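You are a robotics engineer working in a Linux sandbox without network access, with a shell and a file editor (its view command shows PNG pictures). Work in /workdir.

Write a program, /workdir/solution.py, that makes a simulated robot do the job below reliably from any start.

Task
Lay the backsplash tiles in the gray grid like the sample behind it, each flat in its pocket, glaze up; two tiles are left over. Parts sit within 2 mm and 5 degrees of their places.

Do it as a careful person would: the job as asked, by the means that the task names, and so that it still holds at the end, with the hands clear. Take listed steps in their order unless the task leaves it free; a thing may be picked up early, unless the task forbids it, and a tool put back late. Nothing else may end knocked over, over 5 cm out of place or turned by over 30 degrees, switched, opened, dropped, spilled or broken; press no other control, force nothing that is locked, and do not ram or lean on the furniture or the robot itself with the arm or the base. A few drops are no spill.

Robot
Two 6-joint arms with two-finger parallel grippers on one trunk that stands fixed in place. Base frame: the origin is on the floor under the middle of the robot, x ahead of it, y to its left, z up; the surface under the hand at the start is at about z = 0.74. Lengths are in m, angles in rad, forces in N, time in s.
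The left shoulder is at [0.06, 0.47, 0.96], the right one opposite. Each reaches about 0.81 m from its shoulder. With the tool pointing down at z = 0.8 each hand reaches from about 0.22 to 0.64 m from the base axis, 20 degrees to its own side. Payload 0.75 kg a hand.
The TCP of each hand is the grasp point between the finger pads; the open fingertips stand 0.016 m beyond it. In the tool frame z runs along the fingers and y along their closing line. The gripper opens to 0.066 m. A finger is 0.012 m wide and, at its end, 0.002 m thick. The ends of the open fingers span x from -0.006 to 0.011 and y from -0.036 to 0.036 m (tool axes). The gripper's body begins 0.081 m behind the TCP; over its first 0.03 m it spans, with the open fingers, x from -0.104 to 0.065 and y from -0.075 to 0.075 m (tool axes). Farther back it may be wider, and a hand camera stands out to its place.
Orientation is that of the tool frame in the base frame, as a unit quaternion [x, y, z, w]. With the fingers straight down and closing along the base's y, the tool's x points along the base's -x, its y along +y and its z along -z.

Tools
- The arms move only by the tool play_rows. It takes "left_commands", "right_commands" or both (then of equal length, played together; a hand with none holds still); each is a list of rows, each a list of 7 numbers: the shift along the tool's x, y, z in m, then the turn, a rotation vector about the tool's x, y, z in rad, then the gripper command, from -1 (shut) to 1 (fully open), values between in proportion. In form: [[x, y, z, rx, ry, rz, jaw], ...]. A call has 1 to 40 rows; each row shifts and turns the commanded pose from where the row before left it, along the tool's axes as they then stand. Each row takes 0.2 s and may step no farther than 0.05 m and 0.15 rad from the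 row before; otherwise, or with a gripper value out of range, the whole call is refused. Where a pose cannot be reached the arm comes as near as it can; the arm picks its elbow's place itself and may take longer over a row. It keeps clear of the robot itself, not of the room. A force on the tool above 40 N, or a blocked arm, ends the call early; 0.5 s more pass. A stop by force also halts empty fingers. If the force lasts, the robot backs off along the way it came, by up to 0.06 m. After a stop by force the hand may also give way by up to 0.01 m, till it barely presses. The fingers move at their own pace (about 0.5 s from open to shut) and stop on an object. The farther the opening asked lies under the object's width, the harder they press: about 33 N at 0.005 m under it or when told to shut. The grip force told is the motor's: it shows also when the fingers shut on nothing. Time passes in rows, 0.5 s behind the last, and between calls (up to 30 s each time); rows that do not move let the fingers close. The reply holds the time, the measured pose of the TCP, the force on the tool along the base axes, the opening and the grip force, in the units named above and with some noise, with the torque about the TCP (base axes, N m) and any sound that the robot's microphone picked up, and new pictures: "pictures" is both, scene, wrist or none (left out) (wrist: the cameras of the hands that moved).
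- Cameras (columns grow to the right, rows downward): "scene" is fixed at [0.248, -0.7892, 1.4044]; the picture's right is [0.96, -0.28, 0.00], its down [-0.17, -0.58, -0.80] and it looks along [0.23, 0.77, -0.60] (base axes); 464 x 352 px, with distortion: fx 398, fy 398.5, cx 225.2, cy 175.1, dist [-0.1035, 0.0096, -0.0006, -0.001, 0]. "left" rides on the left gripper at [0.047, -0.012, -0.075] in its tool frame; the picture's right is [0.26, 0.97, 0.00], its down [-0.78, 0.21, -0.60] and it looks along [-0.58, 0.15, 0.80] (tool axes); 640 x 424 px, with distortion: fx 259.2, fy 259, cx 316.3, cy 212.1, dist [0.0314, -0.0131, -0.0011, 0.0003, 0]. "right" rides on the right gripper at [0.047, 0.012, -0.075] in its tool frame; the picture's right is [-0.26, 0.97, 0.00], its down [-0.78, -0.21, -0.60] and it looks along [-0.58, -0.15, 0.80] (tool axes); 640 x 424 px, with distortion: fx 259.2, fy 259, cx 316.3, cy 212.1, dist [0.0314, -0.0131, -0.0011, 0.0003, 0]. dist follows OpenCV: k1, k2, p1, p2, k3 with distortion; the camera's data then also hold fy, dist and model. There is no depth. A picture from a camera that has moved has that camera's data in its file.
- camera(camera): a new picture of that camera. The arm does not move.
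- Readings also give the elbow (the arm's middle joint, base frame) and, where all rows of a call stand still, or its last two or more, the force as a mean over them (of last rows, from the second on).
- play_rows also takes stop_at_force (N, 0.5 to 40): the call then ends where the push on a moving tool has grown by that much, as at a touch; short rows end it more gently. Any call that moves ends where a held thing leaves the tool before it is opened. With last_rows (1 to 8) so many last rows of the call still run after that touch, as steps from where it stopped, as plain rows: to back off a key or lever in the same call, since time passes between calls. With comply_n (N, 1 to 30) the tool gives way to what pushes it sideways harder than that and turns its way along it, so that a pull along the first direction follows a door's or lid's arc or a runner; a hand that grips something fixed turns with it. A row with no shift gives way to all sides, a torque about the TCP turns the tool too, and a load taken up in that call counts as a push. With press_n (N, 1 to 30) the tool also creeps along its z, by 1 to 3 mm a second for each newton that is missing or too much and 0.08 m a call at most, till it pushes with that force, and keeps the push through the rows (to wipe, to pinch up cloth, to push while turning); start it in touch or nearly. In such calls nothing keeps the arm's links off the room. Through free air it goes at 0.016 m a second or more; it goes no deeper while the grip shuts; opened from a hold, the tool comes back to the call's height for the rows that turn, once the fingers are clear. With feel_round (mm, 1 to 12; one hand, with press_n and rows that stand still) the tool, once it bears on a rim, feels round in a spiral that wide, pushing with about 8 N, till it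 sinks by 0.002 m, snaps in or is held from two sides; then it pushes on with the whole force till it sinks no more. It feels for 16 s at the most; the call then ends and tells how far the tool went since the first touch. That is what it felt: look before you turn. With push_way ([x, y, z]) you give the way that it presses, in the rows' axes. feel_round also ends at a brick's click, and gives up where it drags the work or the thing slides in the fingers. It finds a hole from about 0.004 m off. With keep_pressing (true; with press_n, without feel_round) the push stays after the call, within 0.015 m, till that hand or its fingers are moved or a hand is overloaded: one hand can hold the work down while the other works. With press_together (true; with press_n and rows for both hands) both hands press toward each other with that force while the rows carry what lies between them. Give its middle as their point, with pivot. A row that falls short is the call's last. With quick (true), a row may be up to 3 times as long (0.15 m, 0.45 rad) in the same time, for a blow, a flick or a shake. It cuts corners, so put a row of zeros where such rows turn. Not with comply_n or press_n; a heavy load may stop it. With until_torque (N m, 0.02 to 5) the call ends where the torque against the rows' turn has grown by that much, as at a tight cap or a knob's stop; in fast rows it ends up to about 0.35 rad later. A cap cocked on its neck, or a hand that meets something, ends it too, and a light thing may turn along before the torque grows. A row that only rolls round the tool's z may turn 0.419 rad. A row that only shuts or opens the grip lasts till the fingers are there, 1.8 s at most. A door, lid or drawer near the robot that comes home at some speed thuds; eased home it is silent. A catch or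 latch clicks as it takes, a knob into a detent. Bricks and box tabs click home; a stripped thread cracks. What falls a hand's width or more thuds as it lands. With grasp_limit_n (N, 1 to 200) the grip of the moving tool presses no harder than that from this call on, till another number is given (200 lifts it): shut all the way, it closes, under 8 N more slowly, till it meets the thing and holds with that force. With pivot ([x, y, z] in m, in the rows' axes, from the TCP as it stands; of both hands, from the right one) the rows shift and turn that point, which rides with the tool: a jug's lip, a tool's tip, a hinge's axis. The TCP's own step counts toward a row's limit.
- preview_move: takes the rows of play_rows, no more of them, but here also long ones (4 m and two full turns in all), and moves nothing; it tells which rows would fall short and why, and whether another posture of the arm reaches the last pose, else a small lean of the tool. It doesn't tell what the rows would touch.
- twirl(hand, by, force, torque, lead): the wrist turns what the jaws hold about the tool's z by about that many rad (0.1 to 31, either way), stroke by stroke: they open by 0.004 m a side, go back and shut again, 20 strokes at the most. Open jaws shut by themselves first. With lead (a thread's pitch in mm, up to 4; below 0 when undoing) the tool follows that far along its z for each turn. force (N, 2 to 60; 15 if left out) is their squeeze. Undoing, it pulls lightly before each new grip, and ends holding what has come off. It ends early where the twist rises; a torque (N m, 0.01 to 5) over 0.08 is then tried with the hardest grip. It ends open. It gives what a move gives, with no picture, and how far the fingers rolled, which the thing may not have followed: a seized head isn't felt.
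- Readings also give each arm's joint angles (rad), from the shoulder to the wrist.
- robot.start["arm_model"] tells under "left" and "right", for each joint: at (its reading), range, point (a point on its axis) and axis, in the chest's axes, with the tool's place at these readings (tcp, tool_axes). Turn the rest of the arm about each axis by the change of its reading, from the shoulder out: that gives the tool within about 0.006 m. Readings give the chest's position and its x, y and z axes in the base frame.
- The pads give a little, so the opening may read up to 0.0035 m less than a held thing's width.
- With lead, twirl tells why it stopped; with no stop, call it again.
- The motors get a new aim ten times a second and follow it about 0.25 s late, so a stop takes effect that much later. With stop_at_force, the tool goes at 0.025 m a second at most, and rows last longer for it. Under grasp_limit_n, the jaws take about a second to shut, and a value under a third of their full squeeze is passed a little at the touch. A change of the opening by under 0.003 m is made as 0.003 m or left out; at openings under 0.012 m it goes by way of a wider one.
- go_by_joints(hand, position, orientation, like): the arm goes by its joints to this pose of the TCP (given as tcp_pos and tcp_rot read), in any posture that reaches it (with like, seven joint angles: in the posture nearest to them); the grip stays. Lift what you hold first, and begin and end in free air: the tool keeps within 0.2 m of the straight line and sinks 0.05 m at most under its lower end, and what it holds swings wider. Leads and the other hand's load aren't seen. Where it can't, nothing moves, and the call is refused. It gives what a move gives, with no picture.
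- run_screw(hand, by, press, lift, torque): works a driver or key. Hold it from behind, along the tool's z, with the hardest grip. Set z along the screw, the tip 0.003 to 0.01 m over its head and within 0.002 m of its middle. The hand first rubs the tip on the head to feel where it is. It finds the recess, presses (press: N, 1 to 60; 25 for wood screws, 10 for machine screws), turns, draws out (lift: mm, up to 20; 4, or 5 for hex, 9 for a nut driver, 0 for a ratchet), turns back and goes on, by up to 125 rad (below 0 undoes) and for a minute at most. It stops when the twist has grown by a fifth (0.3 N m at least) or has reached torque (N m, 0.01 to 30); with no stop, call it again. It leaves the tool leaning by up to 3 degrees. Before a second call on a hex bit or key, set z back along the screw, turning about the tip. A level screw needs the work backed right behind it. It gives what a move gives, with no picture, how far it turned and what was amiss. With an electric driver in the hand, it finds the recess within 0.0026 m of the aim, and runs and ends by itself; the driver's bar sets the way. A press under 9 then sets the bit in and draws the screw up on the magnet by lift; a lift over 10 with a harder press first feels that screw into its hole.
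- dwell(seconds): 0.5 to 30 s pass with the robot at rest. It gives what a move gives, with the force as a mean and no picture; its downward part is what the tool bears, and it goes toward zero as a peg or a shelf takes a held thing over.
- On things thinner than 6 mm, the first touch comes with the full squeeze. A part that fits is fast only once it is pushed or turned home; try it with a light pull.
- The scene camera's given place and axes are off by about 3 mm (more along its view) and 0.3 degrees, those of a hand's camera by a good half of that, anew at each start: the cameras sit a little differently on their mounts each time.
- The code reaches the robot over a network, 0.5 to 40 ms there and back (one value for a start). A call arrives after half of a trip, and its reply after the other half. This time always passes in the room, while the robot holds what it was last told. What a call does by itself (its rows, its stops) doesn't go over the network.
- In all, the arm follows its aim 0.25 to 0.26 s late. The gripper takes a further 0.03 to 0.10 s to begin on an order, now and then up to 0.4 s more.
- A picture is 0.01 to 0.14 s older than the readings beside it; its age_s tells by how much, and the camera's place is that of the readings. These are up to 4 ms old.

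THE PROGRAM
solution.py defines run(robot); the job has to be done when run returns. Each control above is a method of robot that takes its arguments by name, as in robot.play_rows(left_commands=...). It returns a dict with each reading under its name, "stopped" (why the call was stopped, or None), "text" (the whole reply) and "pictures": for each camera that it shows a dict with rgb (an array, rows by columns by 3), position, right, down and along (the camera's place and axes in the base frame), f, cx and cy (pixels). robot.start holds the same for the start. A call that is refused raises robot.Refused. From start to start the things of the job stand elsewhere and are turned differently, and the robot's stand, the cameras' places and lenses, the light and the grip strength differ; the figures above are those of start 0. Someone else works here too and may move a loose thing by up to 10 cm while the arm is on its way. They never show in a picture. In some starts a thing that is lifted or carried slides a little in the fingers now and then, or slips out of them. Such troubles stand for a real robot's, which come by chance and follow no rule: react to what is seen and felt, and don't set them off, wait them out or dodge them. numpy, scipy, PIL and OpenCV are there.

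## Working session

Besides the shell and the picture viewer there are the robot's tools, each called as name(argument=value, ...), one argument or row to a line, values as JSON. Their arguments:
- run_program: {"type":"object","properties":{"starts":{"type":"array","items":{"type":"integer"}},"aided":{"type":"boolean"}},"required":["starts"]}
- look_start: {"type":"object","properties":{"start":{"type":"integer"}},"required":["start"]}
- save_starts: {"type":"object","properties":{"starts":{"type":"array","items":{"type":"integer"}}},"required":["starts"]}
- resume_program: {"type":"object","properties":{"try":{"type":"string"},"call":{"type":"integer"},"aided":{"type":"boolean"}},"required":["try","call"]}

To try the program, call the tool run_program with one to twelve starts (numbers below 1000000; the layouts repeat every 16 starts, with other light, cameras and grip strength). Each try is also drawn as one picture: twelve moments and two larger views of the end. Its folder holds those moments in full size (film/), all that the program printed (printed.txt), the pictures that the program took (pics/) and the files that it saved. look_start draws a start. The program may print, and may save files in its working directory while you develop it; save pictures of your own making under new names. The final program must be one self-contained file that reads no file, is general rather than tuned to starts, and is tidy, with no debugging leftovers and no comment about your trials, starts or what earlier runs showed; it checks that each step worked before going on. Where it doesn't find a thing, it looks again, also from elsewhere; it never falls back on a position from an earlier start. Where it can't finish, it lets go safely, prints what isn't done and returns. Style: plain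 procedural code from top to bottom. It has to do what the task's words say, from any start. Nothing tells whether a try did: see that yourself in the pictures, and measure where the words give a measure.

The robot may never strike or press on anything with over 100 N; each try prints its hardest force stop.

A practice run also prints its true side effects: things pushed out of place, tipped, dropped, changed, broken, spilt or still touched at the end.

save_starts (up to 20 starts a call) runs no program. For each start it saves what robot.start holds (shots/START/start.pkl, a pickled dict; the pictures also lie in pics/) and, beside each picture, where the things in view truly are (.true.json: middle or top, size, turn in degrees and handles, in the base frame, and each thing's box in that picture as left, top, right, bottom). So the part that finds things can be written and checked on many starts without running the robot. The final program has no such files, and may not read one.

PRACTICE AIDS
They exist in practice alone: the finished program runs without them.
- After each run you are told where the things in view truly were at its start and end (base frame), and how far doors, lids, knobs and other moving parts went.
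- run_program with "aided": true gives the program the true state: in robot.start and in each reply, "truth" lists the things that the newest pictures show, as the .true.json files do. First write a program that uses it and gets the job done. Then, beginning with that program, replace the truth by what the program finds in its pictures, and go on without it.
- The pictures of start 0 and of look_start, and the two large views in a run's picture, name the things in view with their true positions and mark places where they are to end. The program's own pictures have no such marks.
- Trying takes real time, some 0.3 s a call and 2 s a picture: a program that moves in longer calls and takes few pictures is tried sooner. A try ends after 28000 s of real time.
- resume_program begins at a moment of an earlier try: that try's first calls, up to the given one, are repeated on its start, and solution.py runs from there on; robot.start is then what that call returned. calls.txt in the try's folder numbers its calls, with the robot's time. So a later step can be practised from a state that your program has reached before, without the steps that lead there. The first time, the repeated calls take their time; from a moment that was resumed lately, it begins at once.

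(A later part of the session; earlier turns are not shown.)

run_program(
  starts=[0],
  aided=true,
)

```text
start 0: the program ran to its end; ended at 33 s after 20 calls; force stops 0; side effects: none; picture: runs/003_start0/film.png
truly, at the start (base frame, m): laying grid middle [0.535, -0.06, 0.748], turned -90.0 degrees; large cream tile middle [0.461, -0.255, 0.746], turned 2.0 degrees; short brown tile middle [0.405, 0.201, 0.746], turned -18.0 degrees; square teal tile middle [0.383, 0.1, 0.746], turned -63.0 degrees; short black tile middle [0.627, -0.363, 0.746], turned -90.0 degrees; square white tile middle [0.572, 0.128, 0.746], turned -100.0 degrees; short white tile middle [0.396, -0.326, 0.746], turned 19.0 degrees; square black tile middle [0.599, -0.252, 0.746], turned -78.0 degrees; short teal tile middle [0.476, 0.127, 0.746], turned 11.0 degrees; small yellow tile middle [0.485, 0.236, 0.746], turned -119.0 degrees; long brown tile middle [0.727, -0.336, 0.746], turned -74.0 degrees; small teal tile middle [0.544, -0.316, 0.746], turned -55.0 degrees; small cream tile middle [0.541, 0.266, 0.746], turned -72.0 degrees; mosaic sample middle [0.692, -0.07, 0.817], turned -87.0 degrees
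truly, at the end (base frame, m): laying grid middle [0.535, -0.06, 0.748], turned -90.0 degrees; large cream tile middle [0.461, -0.255, 0.746], turned 2.0 degrees; short brown tile middle [0.405, 0.201, 0.746], turned -18.0 degrees; square teal tile middle [0.383, 0.1, 0.746], turned -63.0 degrees; short black tile middle [0.627, -0.363, 0.746], turned -90.0 degrees; square white tile middle [0.572, 0.128, 0.746], turned -100.0 degrees; short white tile middle [0.396, -0.326, 0.746], turned 19.0 degrees; square black tile middle [0.599, -0.252, 0.746], turned -78.0 degrees; short teal tile middle [0.476, 0.127, 0.746], turned 11.0 degrees; small yellow tile middle [0.485, 0.236, 0.746], turned -119.0 degrees; long brown tile middle [0.727, -0.336, 0.746], turned -74.0 degrees; small teal tile middle [0.544, -0.316, 0.746], turned -55.0 degrees; small cream tile middle [0.541, 0.266, 0.746], turned -72.0 degrees; mosaic sample middle [0.692, -0.07, 0.817], turned -87.0 degrees; square brown tile middle [0.665, 0.14, 0.746], turned -90.0 degrees; small white tile middle [0.64, 0.225, 0.746], turned -90.0 degrees
out the tool's z of: [5.061, -1.047]
chest position: [-0.0, -0.0, 0.9599]
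chest axes: [[1.0, 0.0, 0.0], [0.0, 1.0, 0.0], [0.0, 0.0, 1.0]]
[{'name': 'laying grid', 'centre': [0.535, -0.06, 0.748], 'size': [0.248, 0.136, 0.016], 'yaw': -90.0, 'tilt': 0, 'foot_top_z': [0.74, 0.756]}, {'name': 'large cream tile', 'centre': [0.461, -0.255, 0.746], 'size': [0.081, 0.053, 0.012], 'yaw': 2.0, 'tilt': 0, 'foot_top_z': [0.74, 0.752]}, {'name': 'short brown tile', 'centre': [0.405, 0.201, 0.746], 'size': [0.053, 0.025, 0.012], 'yaw': -18.0, 'tilt': 0, 'foot_top_z': [0.74, 0.752]}, {'name': 'square teal tile', 'centre': [0.383, 0.1, 0.746], 'size': [0.053, 0.053, 0.012], 'yaw': -63.0, 'tilt': 0, 'foot_top_z': [0.74, 0.752]}, {'name': 'short black tile', 'centre': [0.627, -0.363, 0.746], 'size': [0.053, 0.025, 0.012], 'yaw': -90.0, 'tilt': 0, 'foot_top_z': [0.74, 0.752]}, {'name': 'square white tile', 'centre': [0.572, 0.128, 0.746], 'size': [0.053, 0.053, 0.012], 'yaw': -100.0, 'tilt': 0, 'foot_top_z': [0.74, 0.752]}, {'name': 'short white tile', 'centre': [0.396, -0.326, 0.746], 'size': [0.053, 0.025, 0.012], 'yaw': 19.0, 'tilt': 0, 'foot_top_z': [0.74, 0.752]}, {'name': 'square black tile', 'centre': [0.599, -0.252, 0.746], 'size': [0.053, 0.053, 0.012], 'yaw': -78.0, 'tilt': 0, 'foot_top_z': [0.74, 0.752]}, {'name': 'short teal tile', 'centre': [0.476, 0.127, 0.746], 'size': [0.053, 0.025, 0.012], 'yaw': 11.0, 'tilt': 0, 'foot_top_z': [0.74, 0.752]}, {'name': 'small yellow tile', 'centre': [0.485, 0.236, 0.746], 'size': [0.025, 0.025, 0.012], 'yaw': -119.0, 'tilt': 0, 'foot_top_z': [0.74, 0.752]}, {'name': 'long brown tile', 'centre': [0.727, -0.336, 0.746], 'size': [0.081, 0.025, 0.012], 'yaw': -74.0, 'tilt': 0, 'foot_top_z': [0.74, 0.752]}, {'name': 'small teal tile', 'centre': [0.544, -0.316, 0.746], 'size': [0.025, 0.025, 0.012], 'yaw': -55.0, 'tilt':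 0, 'foot_top_z': [0.74, 0.752]}, {'name': 'small cream tile', 'centre': [0.541, 0.266, 0.746], 'size': [0.025, 0.025, 0.012], 'yaw': -72.0, 'tilt': 0, 'foot_top_z': [0.74, 0.752]}, {'name': 'mosaic sample', 'centre': [0.692, -0.07, 0.817], 'size': [0.248, 0.127, 0.154], 'yaw': -87.0, 'tilt': 0, 'foot_top_z': [0.74, 0.894]}, {'name': 'square brown tile', 'centre': [0.665, 0.14, 0.746], 'size': [0.053, 0.053, 0.012], 'yaw': -90.0, 'tilt': 0, 'foot_top_z': [0.74, 0.752]}, {'name': 'small white tile', 'centre': [0.64, 0.225, 0.746], 'size': [0.025, 0.025, 0.012], 'yaw': -90.0, 'tilt': 0, 'foot_top_z': [0.74, 0.752]}]
```

```bash
cd /workdir/runs/003_start0; ls . pics film; cut -c1-420 printed.txt; cat calls.txt | cut -c1-200 | head
```

```text
.:
calls.txt
film
film.png
log.pkl
pics
printed.txt
solution.py

film:
00_0s.png
01_5s.png
02_8s.png
03_12s.png
04_14s.png
05_19s.png
06_21s.png
07_26s.png
08_29s.png
09_31s.png
10_33s.png
11_33s.png

pics:
000_left.json
000_left.png
000_right.json
000_right.png
000_scene.json
000_scene.png
001_left.json
001_left.png
002_right.json
002_right.png
003_right.json
003_right.png
005_right.json
005_right.png
006_right.json
006_right.png
006_scene.json
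006_scene.png
007_right.json
007_right.png
008_right.json
008_right.png
009_right.json
009_right.png
009_scene.json
009_scene.png
010_right.json
010_right.png
010_scene.json
010_scene.png
011_right.json
011_right.png
012_right.json
012_right.png
013_right.json
013_right.png
015_right.json
015_right.png
015_scene.json
015_scene.png
016_right.json
016_right.png
017_right.json
017_right.png
021_right.json
021_right.png
021_scene.json
021_scene.png
022_right.json
022_right.png
022_scene.json
022_scene.png
023_right.json
023_right.png
023_scene.json
023_scene.png
['Refused', 'start']
[{'name': 'laying grid', 'centre': [0.535, -0.06, 0.748], 'size': [0.248, 0.136, 0.016], 'yaw': -90.0, 'tilt': 0, 'foot_top_z': [0.74, 0.756]}, {'name': 'large cream tile', 'centre': [0.461, -0.255, 0.746], 'size': [0.081, 0.053, 0.012], 'yaw': 2.0, 'tilt': 0, 'foot_top_z': [0.74, 0.752]}, {'name': 'short brown tile', 'centre': [0.405, 0.201, 0.746], 'size': [0.053, 0.025, 0.012], 'yaw': -18.0, 'tilt': 0, 'foot_top_z
left [0.3 0.3 1. ] err [-0.1 -2.2 -0.8] [-0.11  0.23  0.11] [0.62, -0.185, 0.0, 1.981, 0.003, 1.349, 0.62] [3.4, -3.2, 0.9] None 2.2
clock: 2.2
left_tcp_pos: [0.2999, 0.2978, 0.9992]
left_tcp_rot: [-0.001, 1.0, -0.001, -0.002]
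left_wrist_force: [3.4, -3.2, 0.9]
left_mean force: [3.27, -2.74, 1.07]
left_torque: [0.08, 0.09, 0.09]
left_grip_width: 0.0659
left_gripper_force: 0.1
left_joint angles: [0.62, -0.185, 0.0, 1.981, 0.003, 1.349, 0.62]
left_elbow: [0.0629, 0.4678, 1.2659]
right_tcp_pos: [0.3288, -0.1288, 0.9896]
right_tcp_rot: [-0.002, 1.0, -0.009, -0.006]
right_wrist_force: [0.4, 1.0, 0.8]
right_mean force: [0.63, 1.27, 0.61]
right_torque: [-0.1, 0.0, 0.03]
right_grip_width: 0.0659
right_gripper_force: 0.0
right_joint angles: [0.904, 0.284, 0.0, 1.426, 0.0, 1.452, 0.899]
right_elbow: [0.148, -0.3589, 1.231]
left joints allow a turn about the tool's z of: [3.665, -2.443]
chest position: [-0.0, -0.0, 0.9599]
chest axes: [[1.0, 0.0, 0.0], [0.0, 1.0, 0.0], [0.0, 0.0, 1.0]]
dict_keys(['stopped', 'text', 'clock', 'left_tcp_pos', 'left_tcp_rot', 'left_wrist_force', 'left_mean force', 'left_torque', 'left_grip_width', 'left_gripper_force', 'left_joint angles', 'left_elbow', 'right_tcp_pos', 'right_tcp_rot', 'right_wrist_force', 'right_mean force', 'right_torque', 'right_grip_width', 'right_gripper_force', 'right_joint angles', 'right_elbow', "left joints allow a turn about the tool's z of"
right [ 0.4  -0.14  0.92] err [-2.6 -1.   0.7] [ 0.    0.11 -0.23] [0.773, 0.447, 0.0, 1.408, 0.002, 1.288, 0.775] [-6.1, -5.0, 0.7] None 3.9
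right [ 0.45 -0.12  0.86] err [-3.6  2.   0.8] [0.   0.11 0.  ] [0.738, 0.693, 0.0, 1.19, 0.002, 1.26, 0.737] [-7.5, -4.8, 0.5] None 5.5
right [ 0.47 -0.12  0.81] err [-3.6  0.6  0.8] [-0.11  0.23 -0.11] [0.712, 0.815, 0.0, 1.138, 0.002, 1.192, 0.71] [-6.4, -5.3, 1.0] None 6.8
right [ 0.47 -0.12  0.79] err [-1.6  2.1  1.7] [ 0.11  0.   -0.11] [0.71, 0.852, 0.0, 1.136, 0.002, 1.154, 0.71] [-5.0, -3.8, 1.9] None 7.9
right [ 0.47 -0.12  0.79] err [-1.5  2.   0.7] [-0.11  0.34 -0.11] [0.71, 0.855, 0.0, 1.131, 0.002, 1.161, 0.71] [-5.3, -4.3, 0.8] None 9.3
right [ 0.47 -0.12  0.79] err [-2.1  2.7  0.7] [0.11 0.34 0.  ] [0.71, 0.857, 0.0, 1.129, 0.007, 1.159, 0.707] [-4.5, -2.7, 1.0] None 10.6
right [ 0.47 -0.12  0.79] err [-0.6  4.3  0.5] [ 0.46 -0.11  0.  ] [0.71, 0.857, 0.0, 1.131, 0.007, 1.148, 0.707] [3.2, 3.4, 0.4] None 11.9
right [ 0.47 -0.14  0.8 ] err [ 1.5 -1.2 -7.3] [-0.39  0.77 -0.34] [0.805, 0.651, 0.0, 1.618, -0.627, 0.623, 1.279] [5.6, 4.9, -2.2] None 13.7
right [ 0.47 -0.14  0.85] err [-2.9  1.6  0.9] [ 0.    0.23 -0.23] [0.682, 0.716, 0.0, 1.183, 0.003, 1.248, 0.684] [-6.5, -4.9, -0.2] None 15.4
right [ 0.4  -0.2   0.85] err [-1.6  4.3 -4.2] [-0.23  0.46  0.  ] [0.681, 0.447, 0.0, 1.684, 0.003, 1.019, 0.677] [4.4, 4.5, -1.7] None 17.1
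right [ 0.41  -0.255  0.8  ] err [1.9 5.9 5.4] [ 0.69 -0.46 -0.11] [0.559, 0.461, 0.0, 1.829, 0.007, 0.84, 0.555] [1.9, 0.8, 1.2] None 18.7
right [ 0.41  -0.255  0.79 ] err [3.4 3.1 1.4] [ 0.46  0.05 -0.34] [0.733, 0.394, 0.0, 2.21, -1.41, 0.387, 2.042] [2.8, 1.9, -0.5] None 20.6
right [ 0.41 -0.2   0.88] err [-3.6  1.7  0.6] [0.11 0.11 0.  ] [0.663, 0.4, 0.0, 1.63, 0.003, 1.114, 0.661] [-6.1, -3.0, -0.4] None 22.6
right [ 0.41 -0.2   0.88] err [-0.8  3.3  0.6] [ 0.41 -0.24  0.05] [0.663, 0.403, 0.0, 1.625, 0.003, 1.105, -0.911] [0.4, 1.3, 0.8] None 25.9
every row is in reach
right hand would fall short: row 6, 7, 8, 9, 10 (row 6: joint 2 at its end (1 is at the shoulder); short by 0.008 m and 0.0 rad; no clear posture reaches the last pose from here)
dict_keys(['stopped', 'text', 'right hand would fall short', 'truth', 'pictures'])
right [ 0.41 -0.2   0.88] err [-1.1  2.8  0.6] [ 0.34 -0.11  0.09] [0.661, 0.403, 0.0, 1.625, 0.003, 1.108, -2.482] [-0.9, -1.2, 1.1] None 29.3
right [ 0.5  -0.1   0.84] err [-1.3 -2.  -0.5] [ 0.03  0.3  -0.02] [0.833, 0.681, 0.0, 1.395, -0.586, 0.766, -1.941] [-5.0, -5.9, 0.6] None 31.2
right [ 0.53 -0.08  0.8 ] err [-3.6  2.2  0.2] [0.3  0.19 0.29] [0.824, 0.866, 0.0, 1.185, -0.569, 0.78, -1.972] [-5.9, -6.1, 1.2] None 32.6
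clock: 32.6
left_tcp_pos: [0.2992, 0.2995, 0.9991]
left_tcp_rot: [-0.001, 1.0, -0.001, -0.002]
left_wrist_force: [1.4, -1.8, 0.5]
left_mean force: [1.05, -1.05, -0.12]
left_torque: [0.02, 0.0, 0.0]
left_grip_width: 0.0659
left_gripper_force: 0.1
left_joint angles: [0.618, -0.19, 0.0, 1.986, 0.003, 1.347, 0.618]
left_elbow: [0.062, 0.4691, 1.2661]
right_tcp_pos: [0.5264, -0.0778, 0.8002]
right_tcp_rot: [0.963, 0.001, 0.27, -0.003]
right_wrist_force: [-5.9, -6.1, 1.2]
right_mean force: [-5.79, -6.05, 1.0]
right_torque: [0.06, -0.03, -0.03]
right_grip_width: 0.0655
right_gripper_force: 0.1
right_joint angles: [0.824, 0.866, 0.0, 1.185, -0.569, 0.78, -1.972]
right_elbow: [0.2419, -0.2741, 1.1089]
right joints allow a turn about the tool's z of: [5.061, -1.047]
chest position: [-0.0, -0.0, 0.9599]
chest axes: [[1.0, 0.0, 0.0], [0.0, 1.0, 0.0], [0.0, 0.0, 1.0]]
[{'name': 'laying grid', 'centre': [0.535, -0.06, 0.748], 'size': [0.248, 0.136, 0.016], 'yaw': -90.0, 'tilt': 0, 'foot_top_z': [0.74, 0.756]}, {'name': 'large cream tile', 'centre': [0.461, -0.255, 0.746], 'size': [0.081, 0.053, 0.012], 'yaw': 2.0, 'tilt': 0, 'foot_top_z': [0.74, 0.752]}, {'name': 'short brown tile', 'centre': [0.405, 0.201, 0.746], 'size': [0.053, 0.025, 0.012], 'yaw': -18.0, 'tilt': 0, 'foot_top_z
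1 2.2 s play_rows
2 3.9 s play_rows
3 5.5 s play_rows
4 6.8 s play_rows
5 7.9 s play_rows
6 9.3 s play_rows
7 10.6 s play_rows
8 11.9 s play_rows
9 13.7 s play_rows
10 15.4 s play_rows
```

View /workdir/runs/003_start0/film.png

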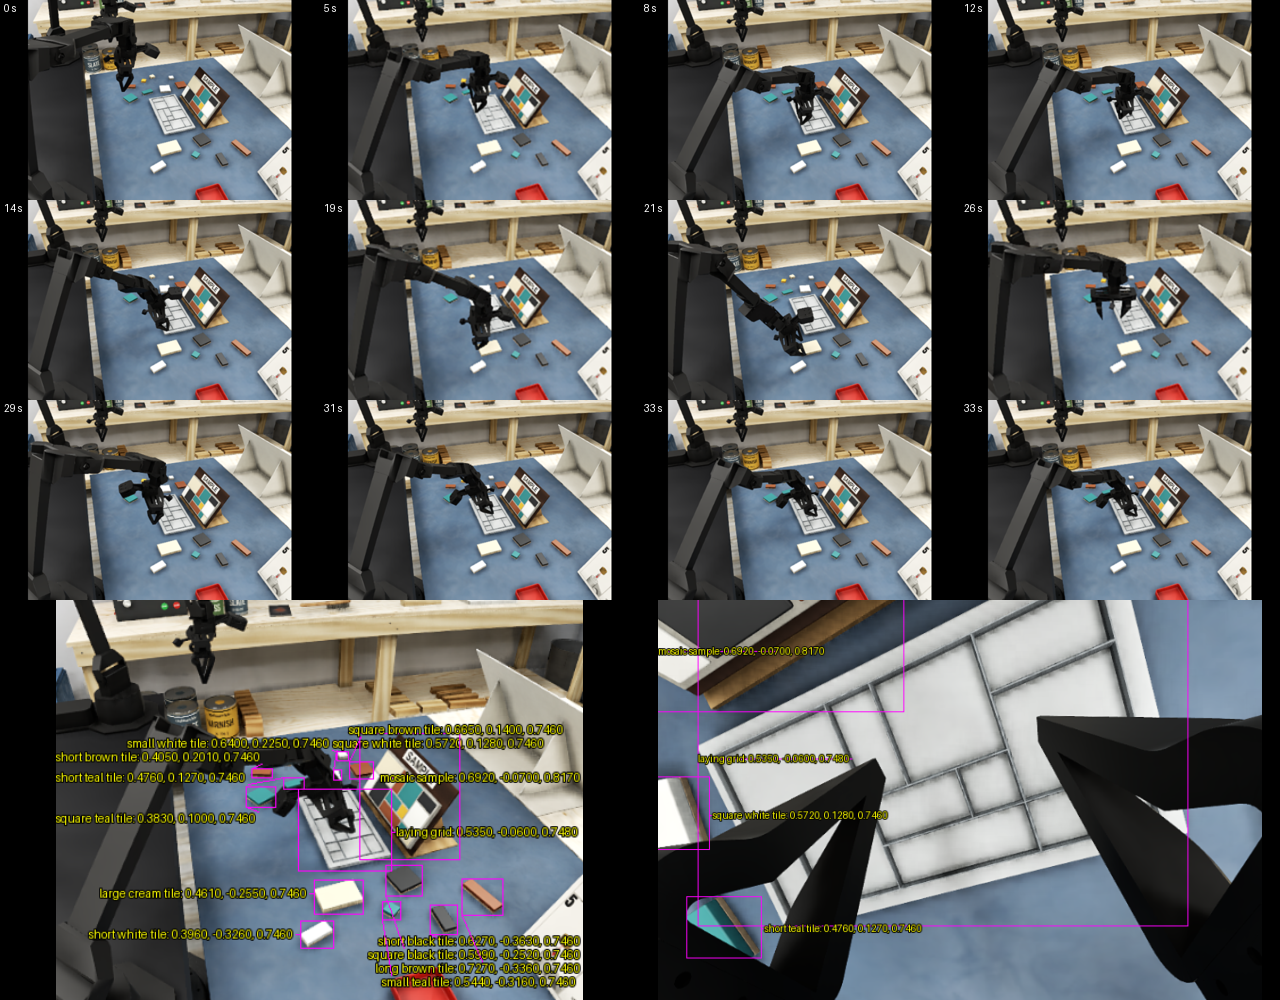

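```bash
cd /workdir; cat > dev/mont.py <<'E'
import sys,cv2,numpy as np
out=sys.argv[1];cols=int(sys.argv[2]);sc=float(sys.argv[3])
ims=[]
for f in sys.argv[4:]:
    im=cv2.imread(f);im=cv2.resize(im,None,fx=sc,fy=sc,interpolation=cv2.INTER_CUBIC if sc>=1 else cv2.INTER_AREA)
    cv2.putText(im,f.split('/')[-1][:-4],(4,14),0,0.5,(0,0,255),1);ims.append(im)
H=max(i.shape[0] for i in ims);W=max(i.shape[1] for i in ims)
ims=[cv2.copyMakeBorder(i,0,H-i.shape[0],0,W-i.shape[1],0) for i in ims]
while len(ims)%cols: ims.append(np.zeros_like(ims[0]))
cv2.imwrite(out,np.vstack([np.hstack(ims[i:i+cols]) for i in range(0,len(ims),cols)]))
E
P=runs/003_start0/pics; python3 dev/mont.py dev/m.png 2 1.5 $P/006_right.png $P/008_right.png $P/009_right.png $P/010_right.png;  python3 dev/mont.py dev/m2.png 2 1.5 $P/013_right.png $P/015_right.png $P/022_right.png $P/023_right.png
```

```text
(no output)
```

View /workdir/dev/m.png

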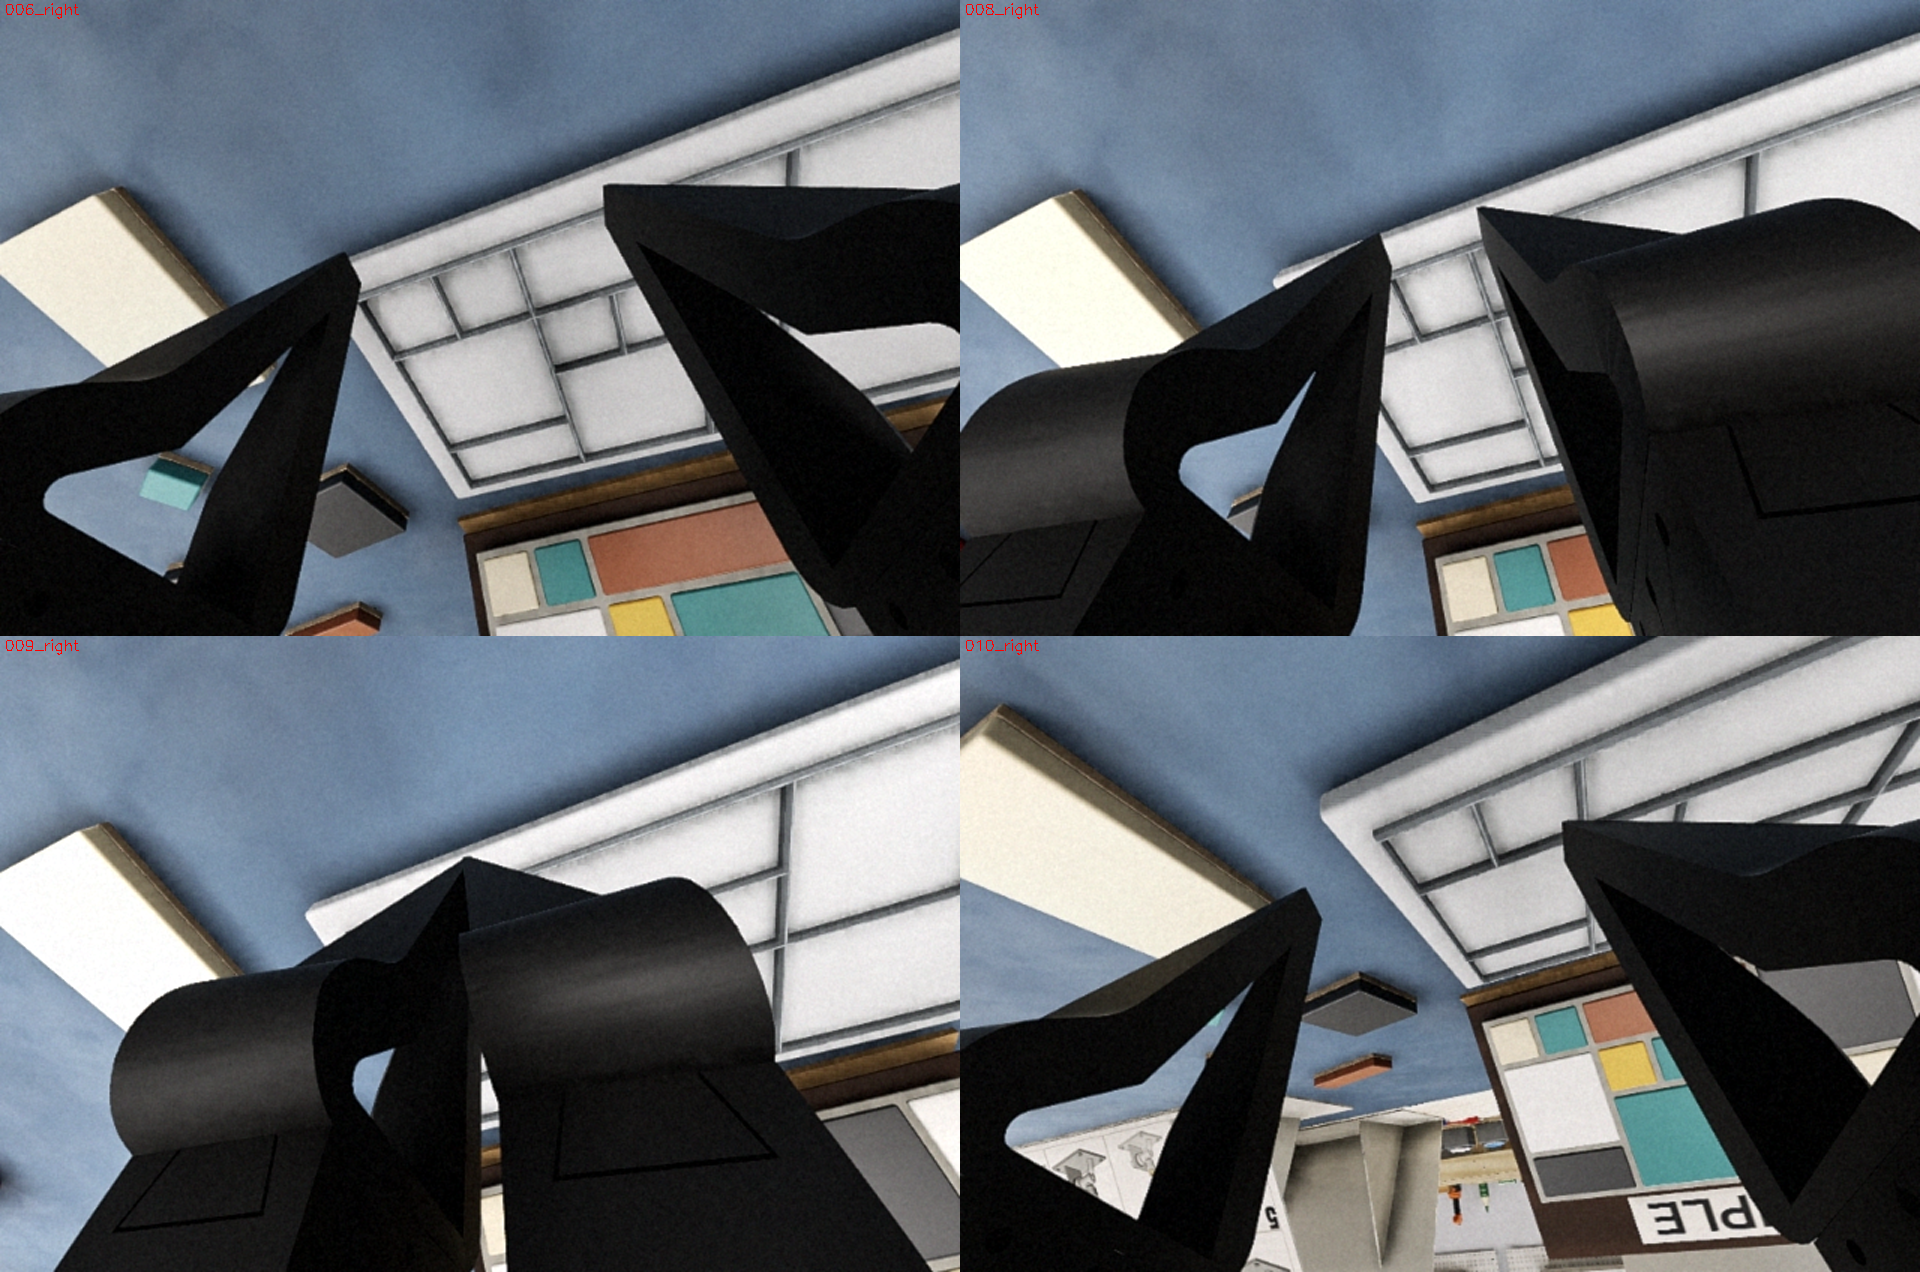

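View /workdir/dev/m2.png

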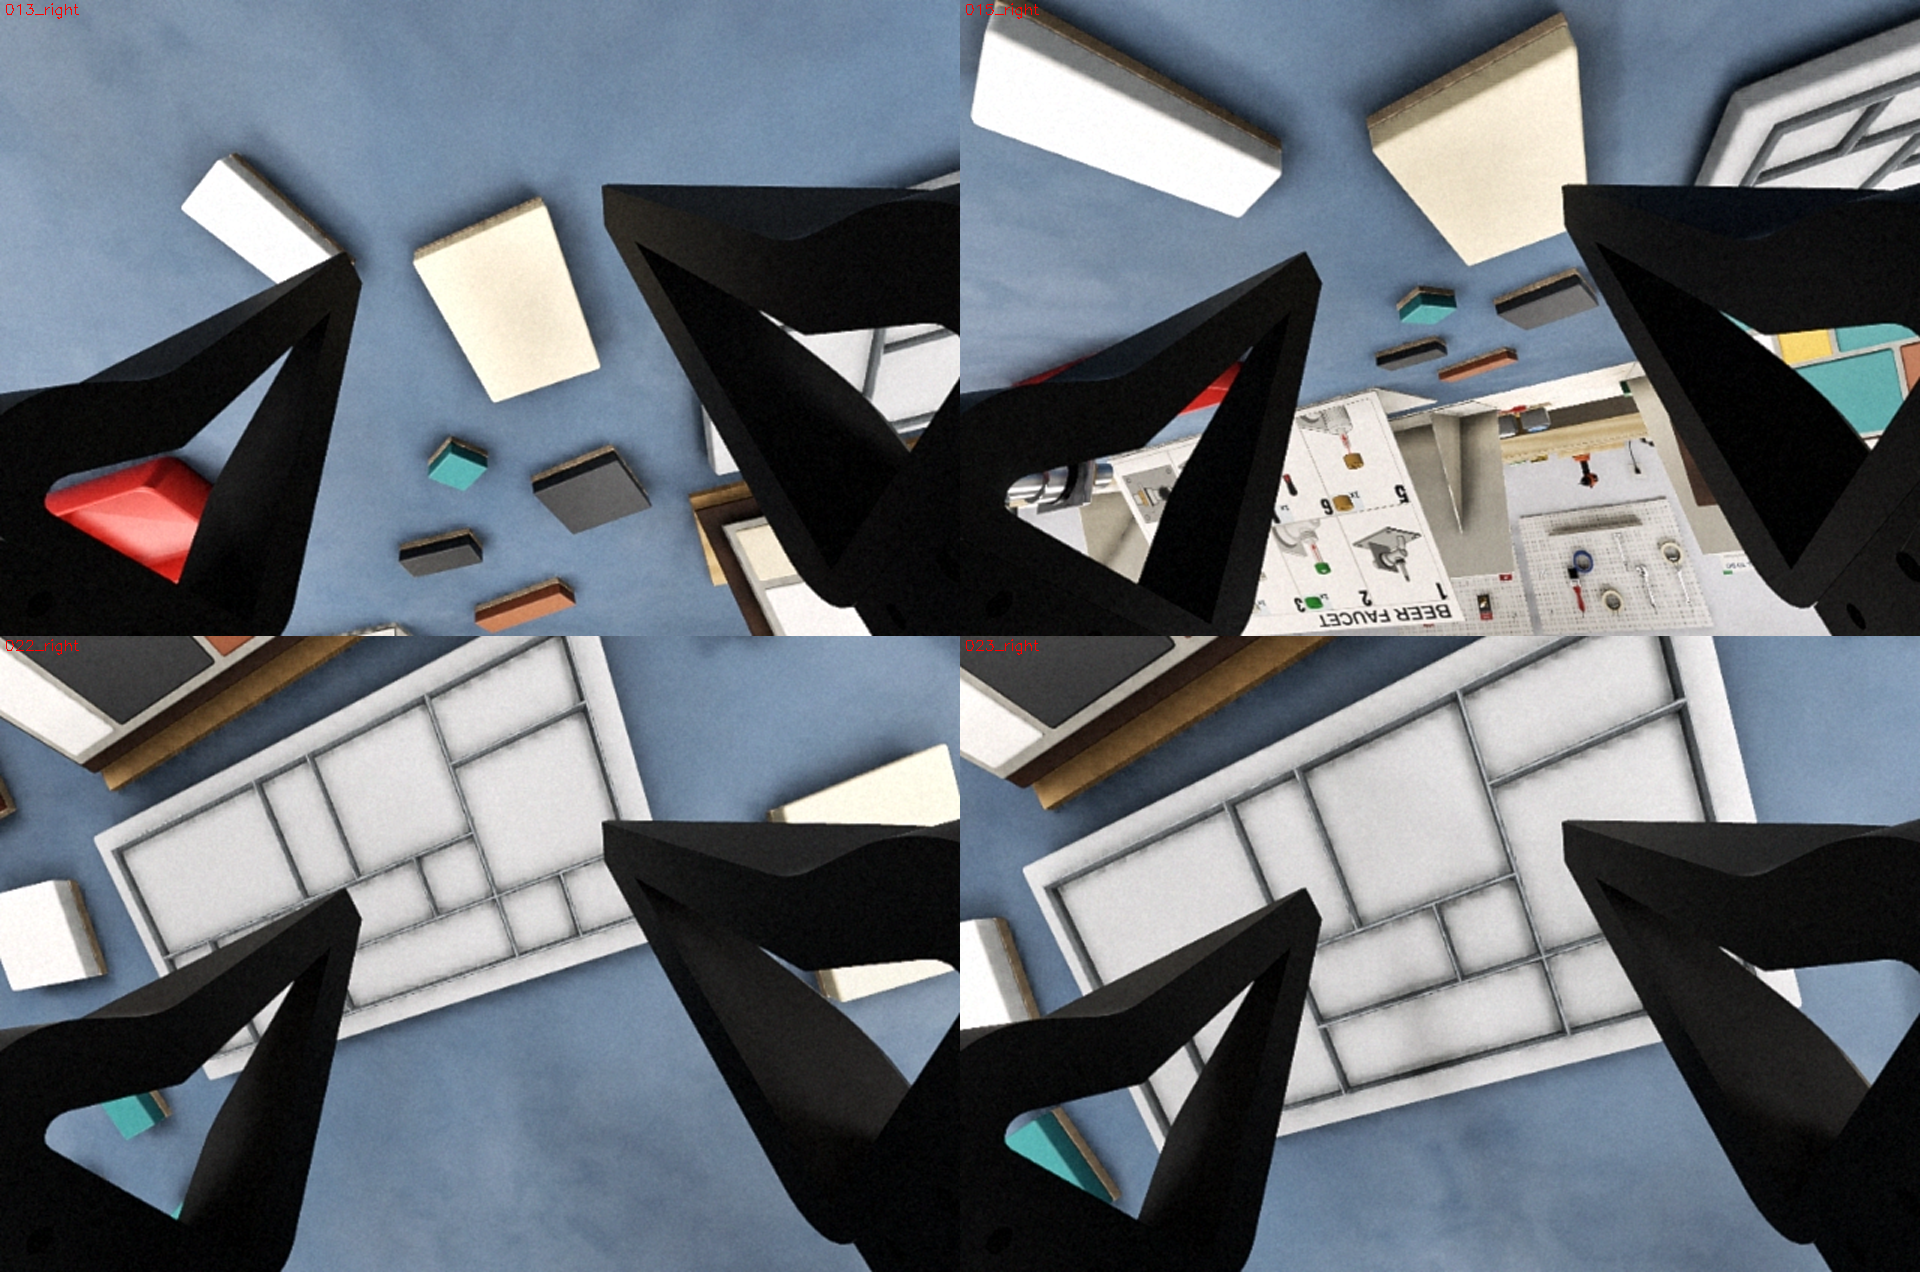

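```bash
cd /workdir; cat > dev/crop.py <<'E'
import sys,cv2,numpy as np
# crop.py out file x0 y0 x1 y1 scale [gamma]
im=cv2.imread(sys.argv[2]);x0,y0,x1,y1=map(int,sys.argv[3:7]);s=float(sys.argv[7])
im=cv2.resize(im[y0:y1,x0:x1],None,fx=s,fy=s,interpolation=cv2.INTER_CUBIC)
if len(sys.argv)>8: im=(255*(im/255.)**float(sys.argv[8])).astype(np.uint8)
cv2.imwrite(sys.argv[1],im)
E
P=runs/003_start0/pics; python3 dev/crop.py dev/c1.png $P/010_right.png 220 10 460 150 6; python3 dev/crop.py dev/c2.png $P/015_right.png 0 0 440 170 3.3 0.7; python3 dev/crop.py dev/c3.png $P/023_right.png 30 20 430 340 3.6
```

```text
(no output)
```

View /workdir/dev/c1.png

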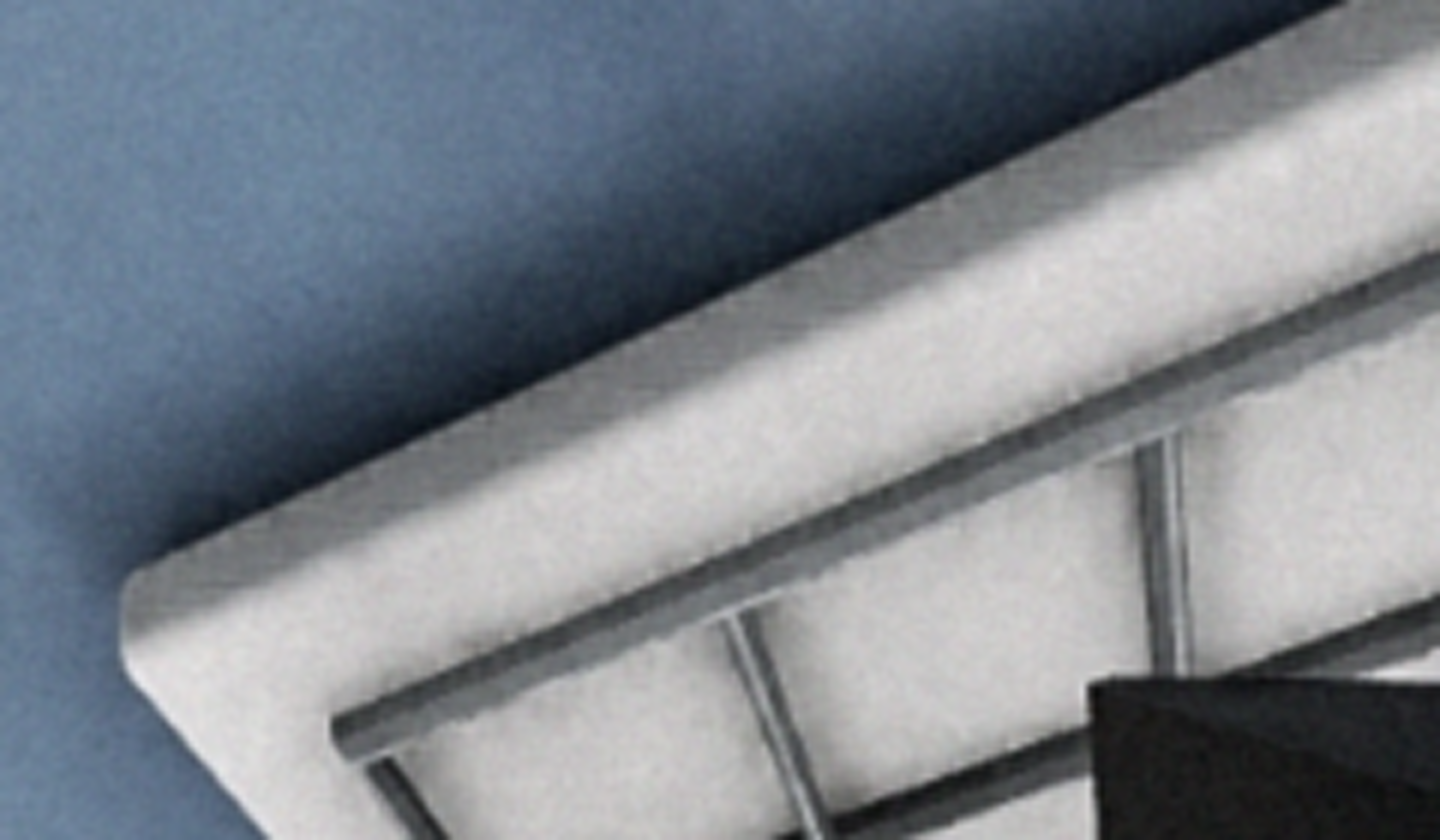

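View /workdir/dev/c2.png

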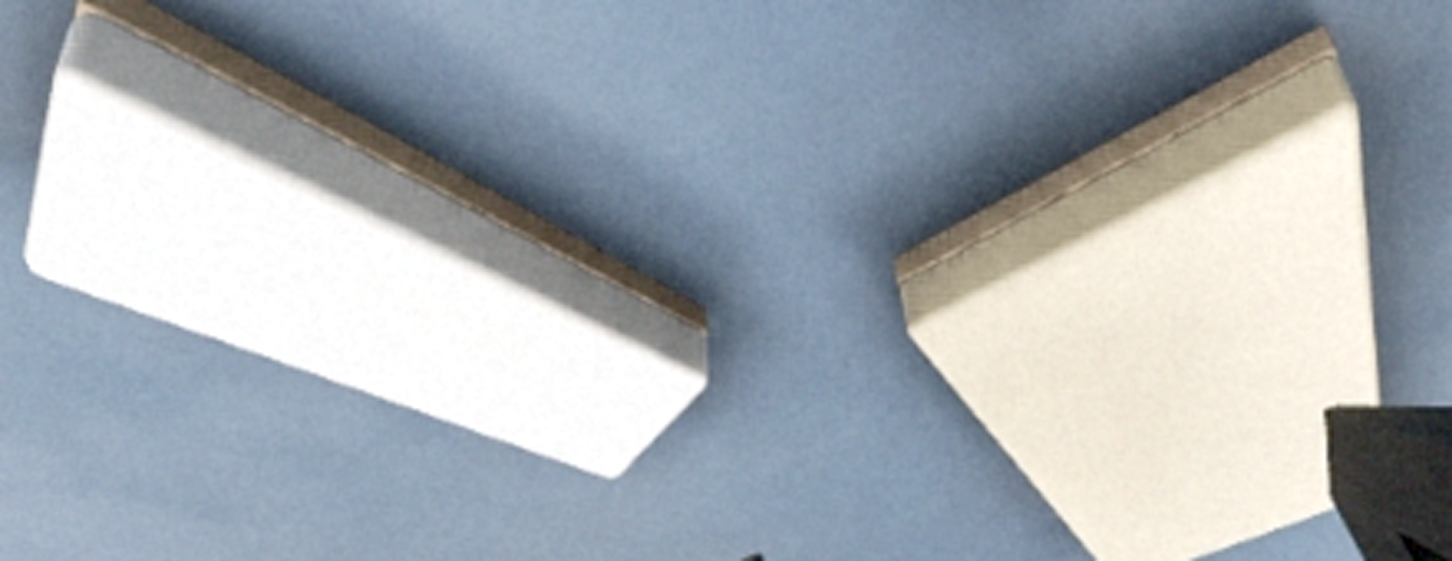

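View /workdir/dev/c3.png

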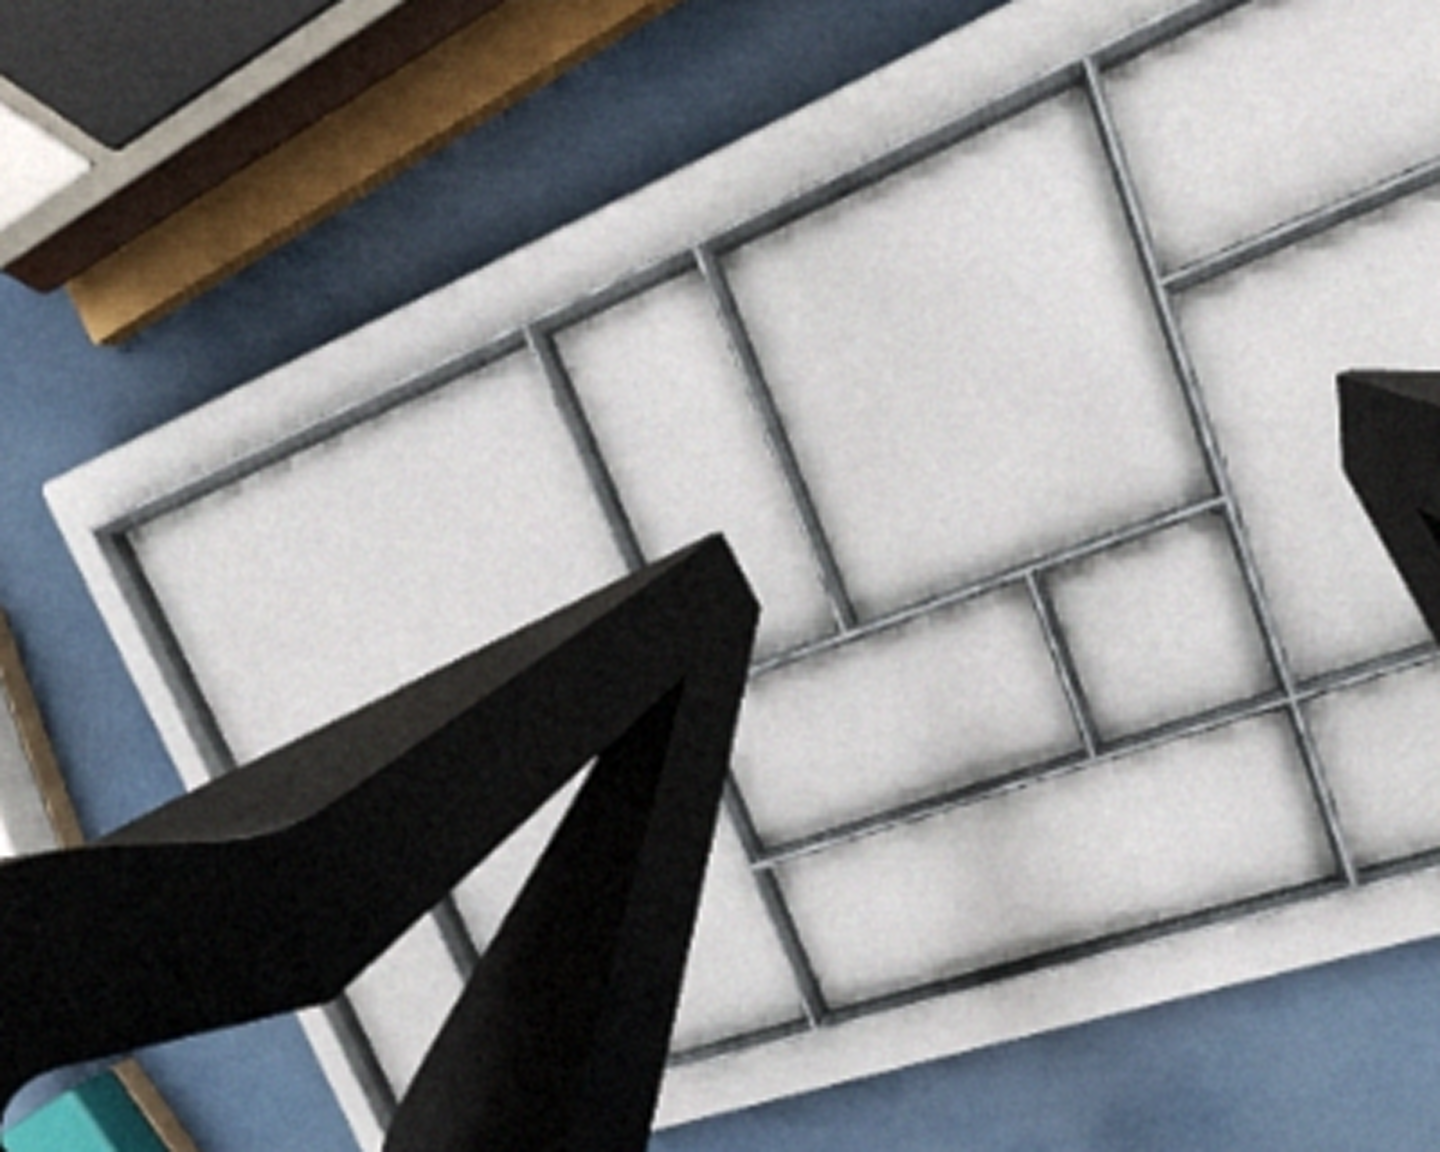

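```bash
cd /workdir; cat > dev/lib.py <<'E'
import json,pickle,numpy as np,cv2
from scipy.optimize import least_squares
from scipy.spatial.transform import Rotation as Ro
np.set_printoptions(precision=4,suppress=True,linewidth=180)
def loadpic(f):
    p=json.load(open(f[:-4]+'.json'));p={k:(np.array(v,float) if isinstance(v,list) else v) for k,v in p.items()}
    p['rgb']=cv2.imread(f)[:,:,::-1].copy();return p
def Kof(p): return np.array([[p['f'],0,p['cx']],[0,p['fy'],p['cy']],[0,0,1]])
def Rof(p): return Ro.from_matrix(np.array([p['right'],p['down'],p['along']]).T).as_matrix()
def proj(p,R,c,P):
    Q=(np.asarray(P,float).reshape(-1,3)-c)@R
    return cv2.projectPoints(Q,np.zeros(3),np.zeros(3),Kof(p),np.array(p['dist'],float))[0][:,0]
def rays(p,R,uv):
    n=cv2.undistortPoints(np.asarray(uv,float).reshape(-1,1,2),Kof(p),np.array(p['dist'],float))[:,0]
    return np.c_[n,np.ones(len(n))]@R.T
E
cat > dev/fit1.py <<'E'
from lib import *
p=loadpic('../runs/003_start0/pics/023_right.png')
pts={(0,0):(97,531),(3,0):(528,327),(4,0):(699,248),(6,0):(1087,60),(6,1):(1160,285),(6,2):(1226,497),(6,3):(1292,697),(6,4):(1353,885),(5,2):(1030,568),(5,3):(1097,757),(4,2):(848,632),(3,3):(756,865),(3,4):(817,1026)}
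def W(c,r,z=0.756): return [0.535+(2-r)*0.028,-0.06+(4-c)*0.028,z]
P=np.array([W(*k) for k in pts]);U=(np.array(list(pts.values()))+0.5)/3.6-0.5+[30,20]
R=Rof(p)
f=lambda x:(proj(p,Ro.from_rotvec(x[:3]).as_matrix()@R,p['position']+x[3:],P)-U).ravel()
o=least_squares(f,np.zeros(6));print(np.degrees(o.x[:3]),o.x[3:]*1000,o.fun.round(1))
R2=Ro.from_rotvec(o.x[:3]).as_matrix()@R;c=p['position']+o.x[3:];print(c)
for z in(0.748,0.750,0.752):
    print(z,(proj(p,R2,c,[0.535+0.068,-0.06+0.124,z])-[30,20]+.5)*3.6)
# profiles across ribs, measured on plane z=0.756
import matplotlib; matplotlib.use('Agg')
import matplotlib.pyplot as plt
g=p['rgb'].astype(np.float32).mean(2)
fig,ax=plt.subplots(3,4,figsize=(18,11));ax=ax.ravel()
ribs=[((0,.3),(0,1.4)),((3,.3),(3,1.2)),((4,.3),(4,1.7)),((6,1.2),(6,1.9)),((8,1.15),(8,1.9)),((.3,0),(2.7,0)),((4.3,0),(5.7,0)),((6.3,1),(7.7,1)),((4.2,2),(5.8,2)),((3.3,3),(4.7,3)),((3.3,4),(5.7,4)),((5,2.2),(5,2.8))]
for a,(A,B) in zip(ax,ribs):
    A=np.array(W(*A));B=np.array(W(*B));d=B-A;n=np.array([d[1],-d[0],0]);n/=np.linalg.norm(n)
    if n@(c-A)<0:n=-n
    s=np.linspace(-.016,.016,161)
    Q=A+np.linspace(0,1,40)[:,None,None]*d+s[None,:,None]*n
    u=proj(p,R2,c,Q).astype(np.float32).reshape(40,-1,2)
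    v=cv2.remap(g,u[...,0],u[...,1],cv2.INTER_CUBIC).mean(0)
    a.plot(s*1000,v);a.grid();a.set_title(f'tan={n@(c-A)/(c[2]-A[2]):.2f}')
plt.savefig('prof.png')
E
cd dev; python3 fit1.py
```

```text
[ 2.3799  3.6774 -6.7748] [  6.3321 -19.986   -4.6456] [-0.  -0.5  0.5 -0.1 -0.1 -0.4 -0.3 -0.1 -0.4  0.3  0.2  0.  -0.1 -0.3  0.3 -0.2 -0.2  0.4 -0.2 -0.   0.4  0.8 -0.7 -0.1  0.8  0.3]
[ 0.5342 -0.11    0.8842]
0.748 [[ 66.0628 485.8095]]
0.75 [[ 52.2563 485.4003]]
0.752 [[ 38.1283 484.9851]]Traceback (most recent call last):
  File "/workdir/dev/fit1.py", line 13, in <module>
    import matplotlib; matplotlib.use('Agg')
    ^^^^^^^^^^^^^^^^^
ModuleNotFoundError: No module named 'matplotlib'
```

```bash
cd /workdir/dev; cat >> lib.py <<'E'
def plot(xs,yss,title='',size=(440,300),xt=None,yr=None):
    im=np.full((size[1],size[0],3),255,np.uint8)
    xs=np.asarray(xs,float);yss=[np.asarray(y,float) for y in yss]
    y0,y1=yr if yr else (min(np.nanmin(y) for y in yss),max(np.nanmax(y) for y in yss))
    X=lambda x:((x-xs.min())/(xs.max()-xs.min())*(size[0]-50)+40)
    Y=lambda y:(size[1]-20-(y-y0)/(y1-y0+1e-12)*(size[1]-40))
    for t in (xt if xt is not None else np.linspace(xs.min(),xs.max(),6)):
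        cv2.line(im,(int(X(t)),20),(int(X(t)),size[1]-20),(220,220,220));cv2.putText(im,f'{t:.3g}',(int(X(t))-8,size[1]-5),0,0.35,(0,0,0))
    for t in np.linspace(y0,y1,5):
        cv2.line(im,(40,int(Y(t))),(size[0]-10,int(Y(t))),(220,220,220));cv2.putText(im,f'{t:.3g}',(0,int(Y(t))),0,0.35,(0,0,0))
    for y,c in zip(yss,[(0,0,200),(0,150,0),(200,0,0),(0,0,0),(200,0,200),(0,160,160)]*3):
        cv2.polylines(im,[np.c_[X(xs),Y(y)].astype(np.int32)],False,c,1,cv2.LINE_AA)
    cv2.putText(im,title,(45,13),0,0.45,(0,0,0));return im
def sheet(ims,cols):
    ims=list(ims);H=max(i.shape[0] for i in ims);W=max(i.shape[1] for i in ims)
    ims=[cv2.copyMakeBorder(i,0,H-i.shape[0],0,W-i.shape[1],0) for i in ims]
    while len(ims)%cols: ims.append(np.zeros_like(ims[0]))
    return np.vstack([np.hstack(ims[i:i+cols]) for i in range(0,len(ims),cols)])
E
python3 - <<'E'
s=open('fit1.py').read()
s=s.replace("import matplotlib; matplotlib.use('Agg')\nimport matplotlib.pyplot as plt\n","").replace("fig,ax=plt.subplots(3,4,figsize=(18,11));ax=ax.ravel()","ims=[]").replace("for a,(A,B) in zip(ax,ribs):","for A,B in ribs:")
s=s.replace("a.plot(s*1000,v);a.grid();a.set_title(f'tan={n@(c-A)/(c[2]-A[2]):.2f}')","ims.append(plot(s*1000,[v],f'tan={n@(c-A)/(c[2]-A[2]):.2f}',xt=np.arange(-16,17,2)))").replace("plt.savefig('prof.png')","cv2.imwrite('prof.png',sheet(ims,4))")
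open('fit1.py','w').write(s)
E
python3 fit1.py
```

```text
[ 2.3799  3.6774 -6.7748] [  6.3321 -19.986   -4.6456] [-0.  -0.5  0.5 -0.1 -0.1 -0.4 -0.3 -0.1 -0.4  0.3  0.2  0.  -0.1 -0.3  0.3 -0.2 -0.2  0.4 -0.2 -0.   0.4  0.8 -0.7 -0.1  0.8  0.3]
[ 0.5342 -0.11    0.8842]
0.748 [[ 66.0628 485.8095]]
0.75 [[ 52.2563 485.4003]]
0.752 [[ 38.1283 484.9851]]
```

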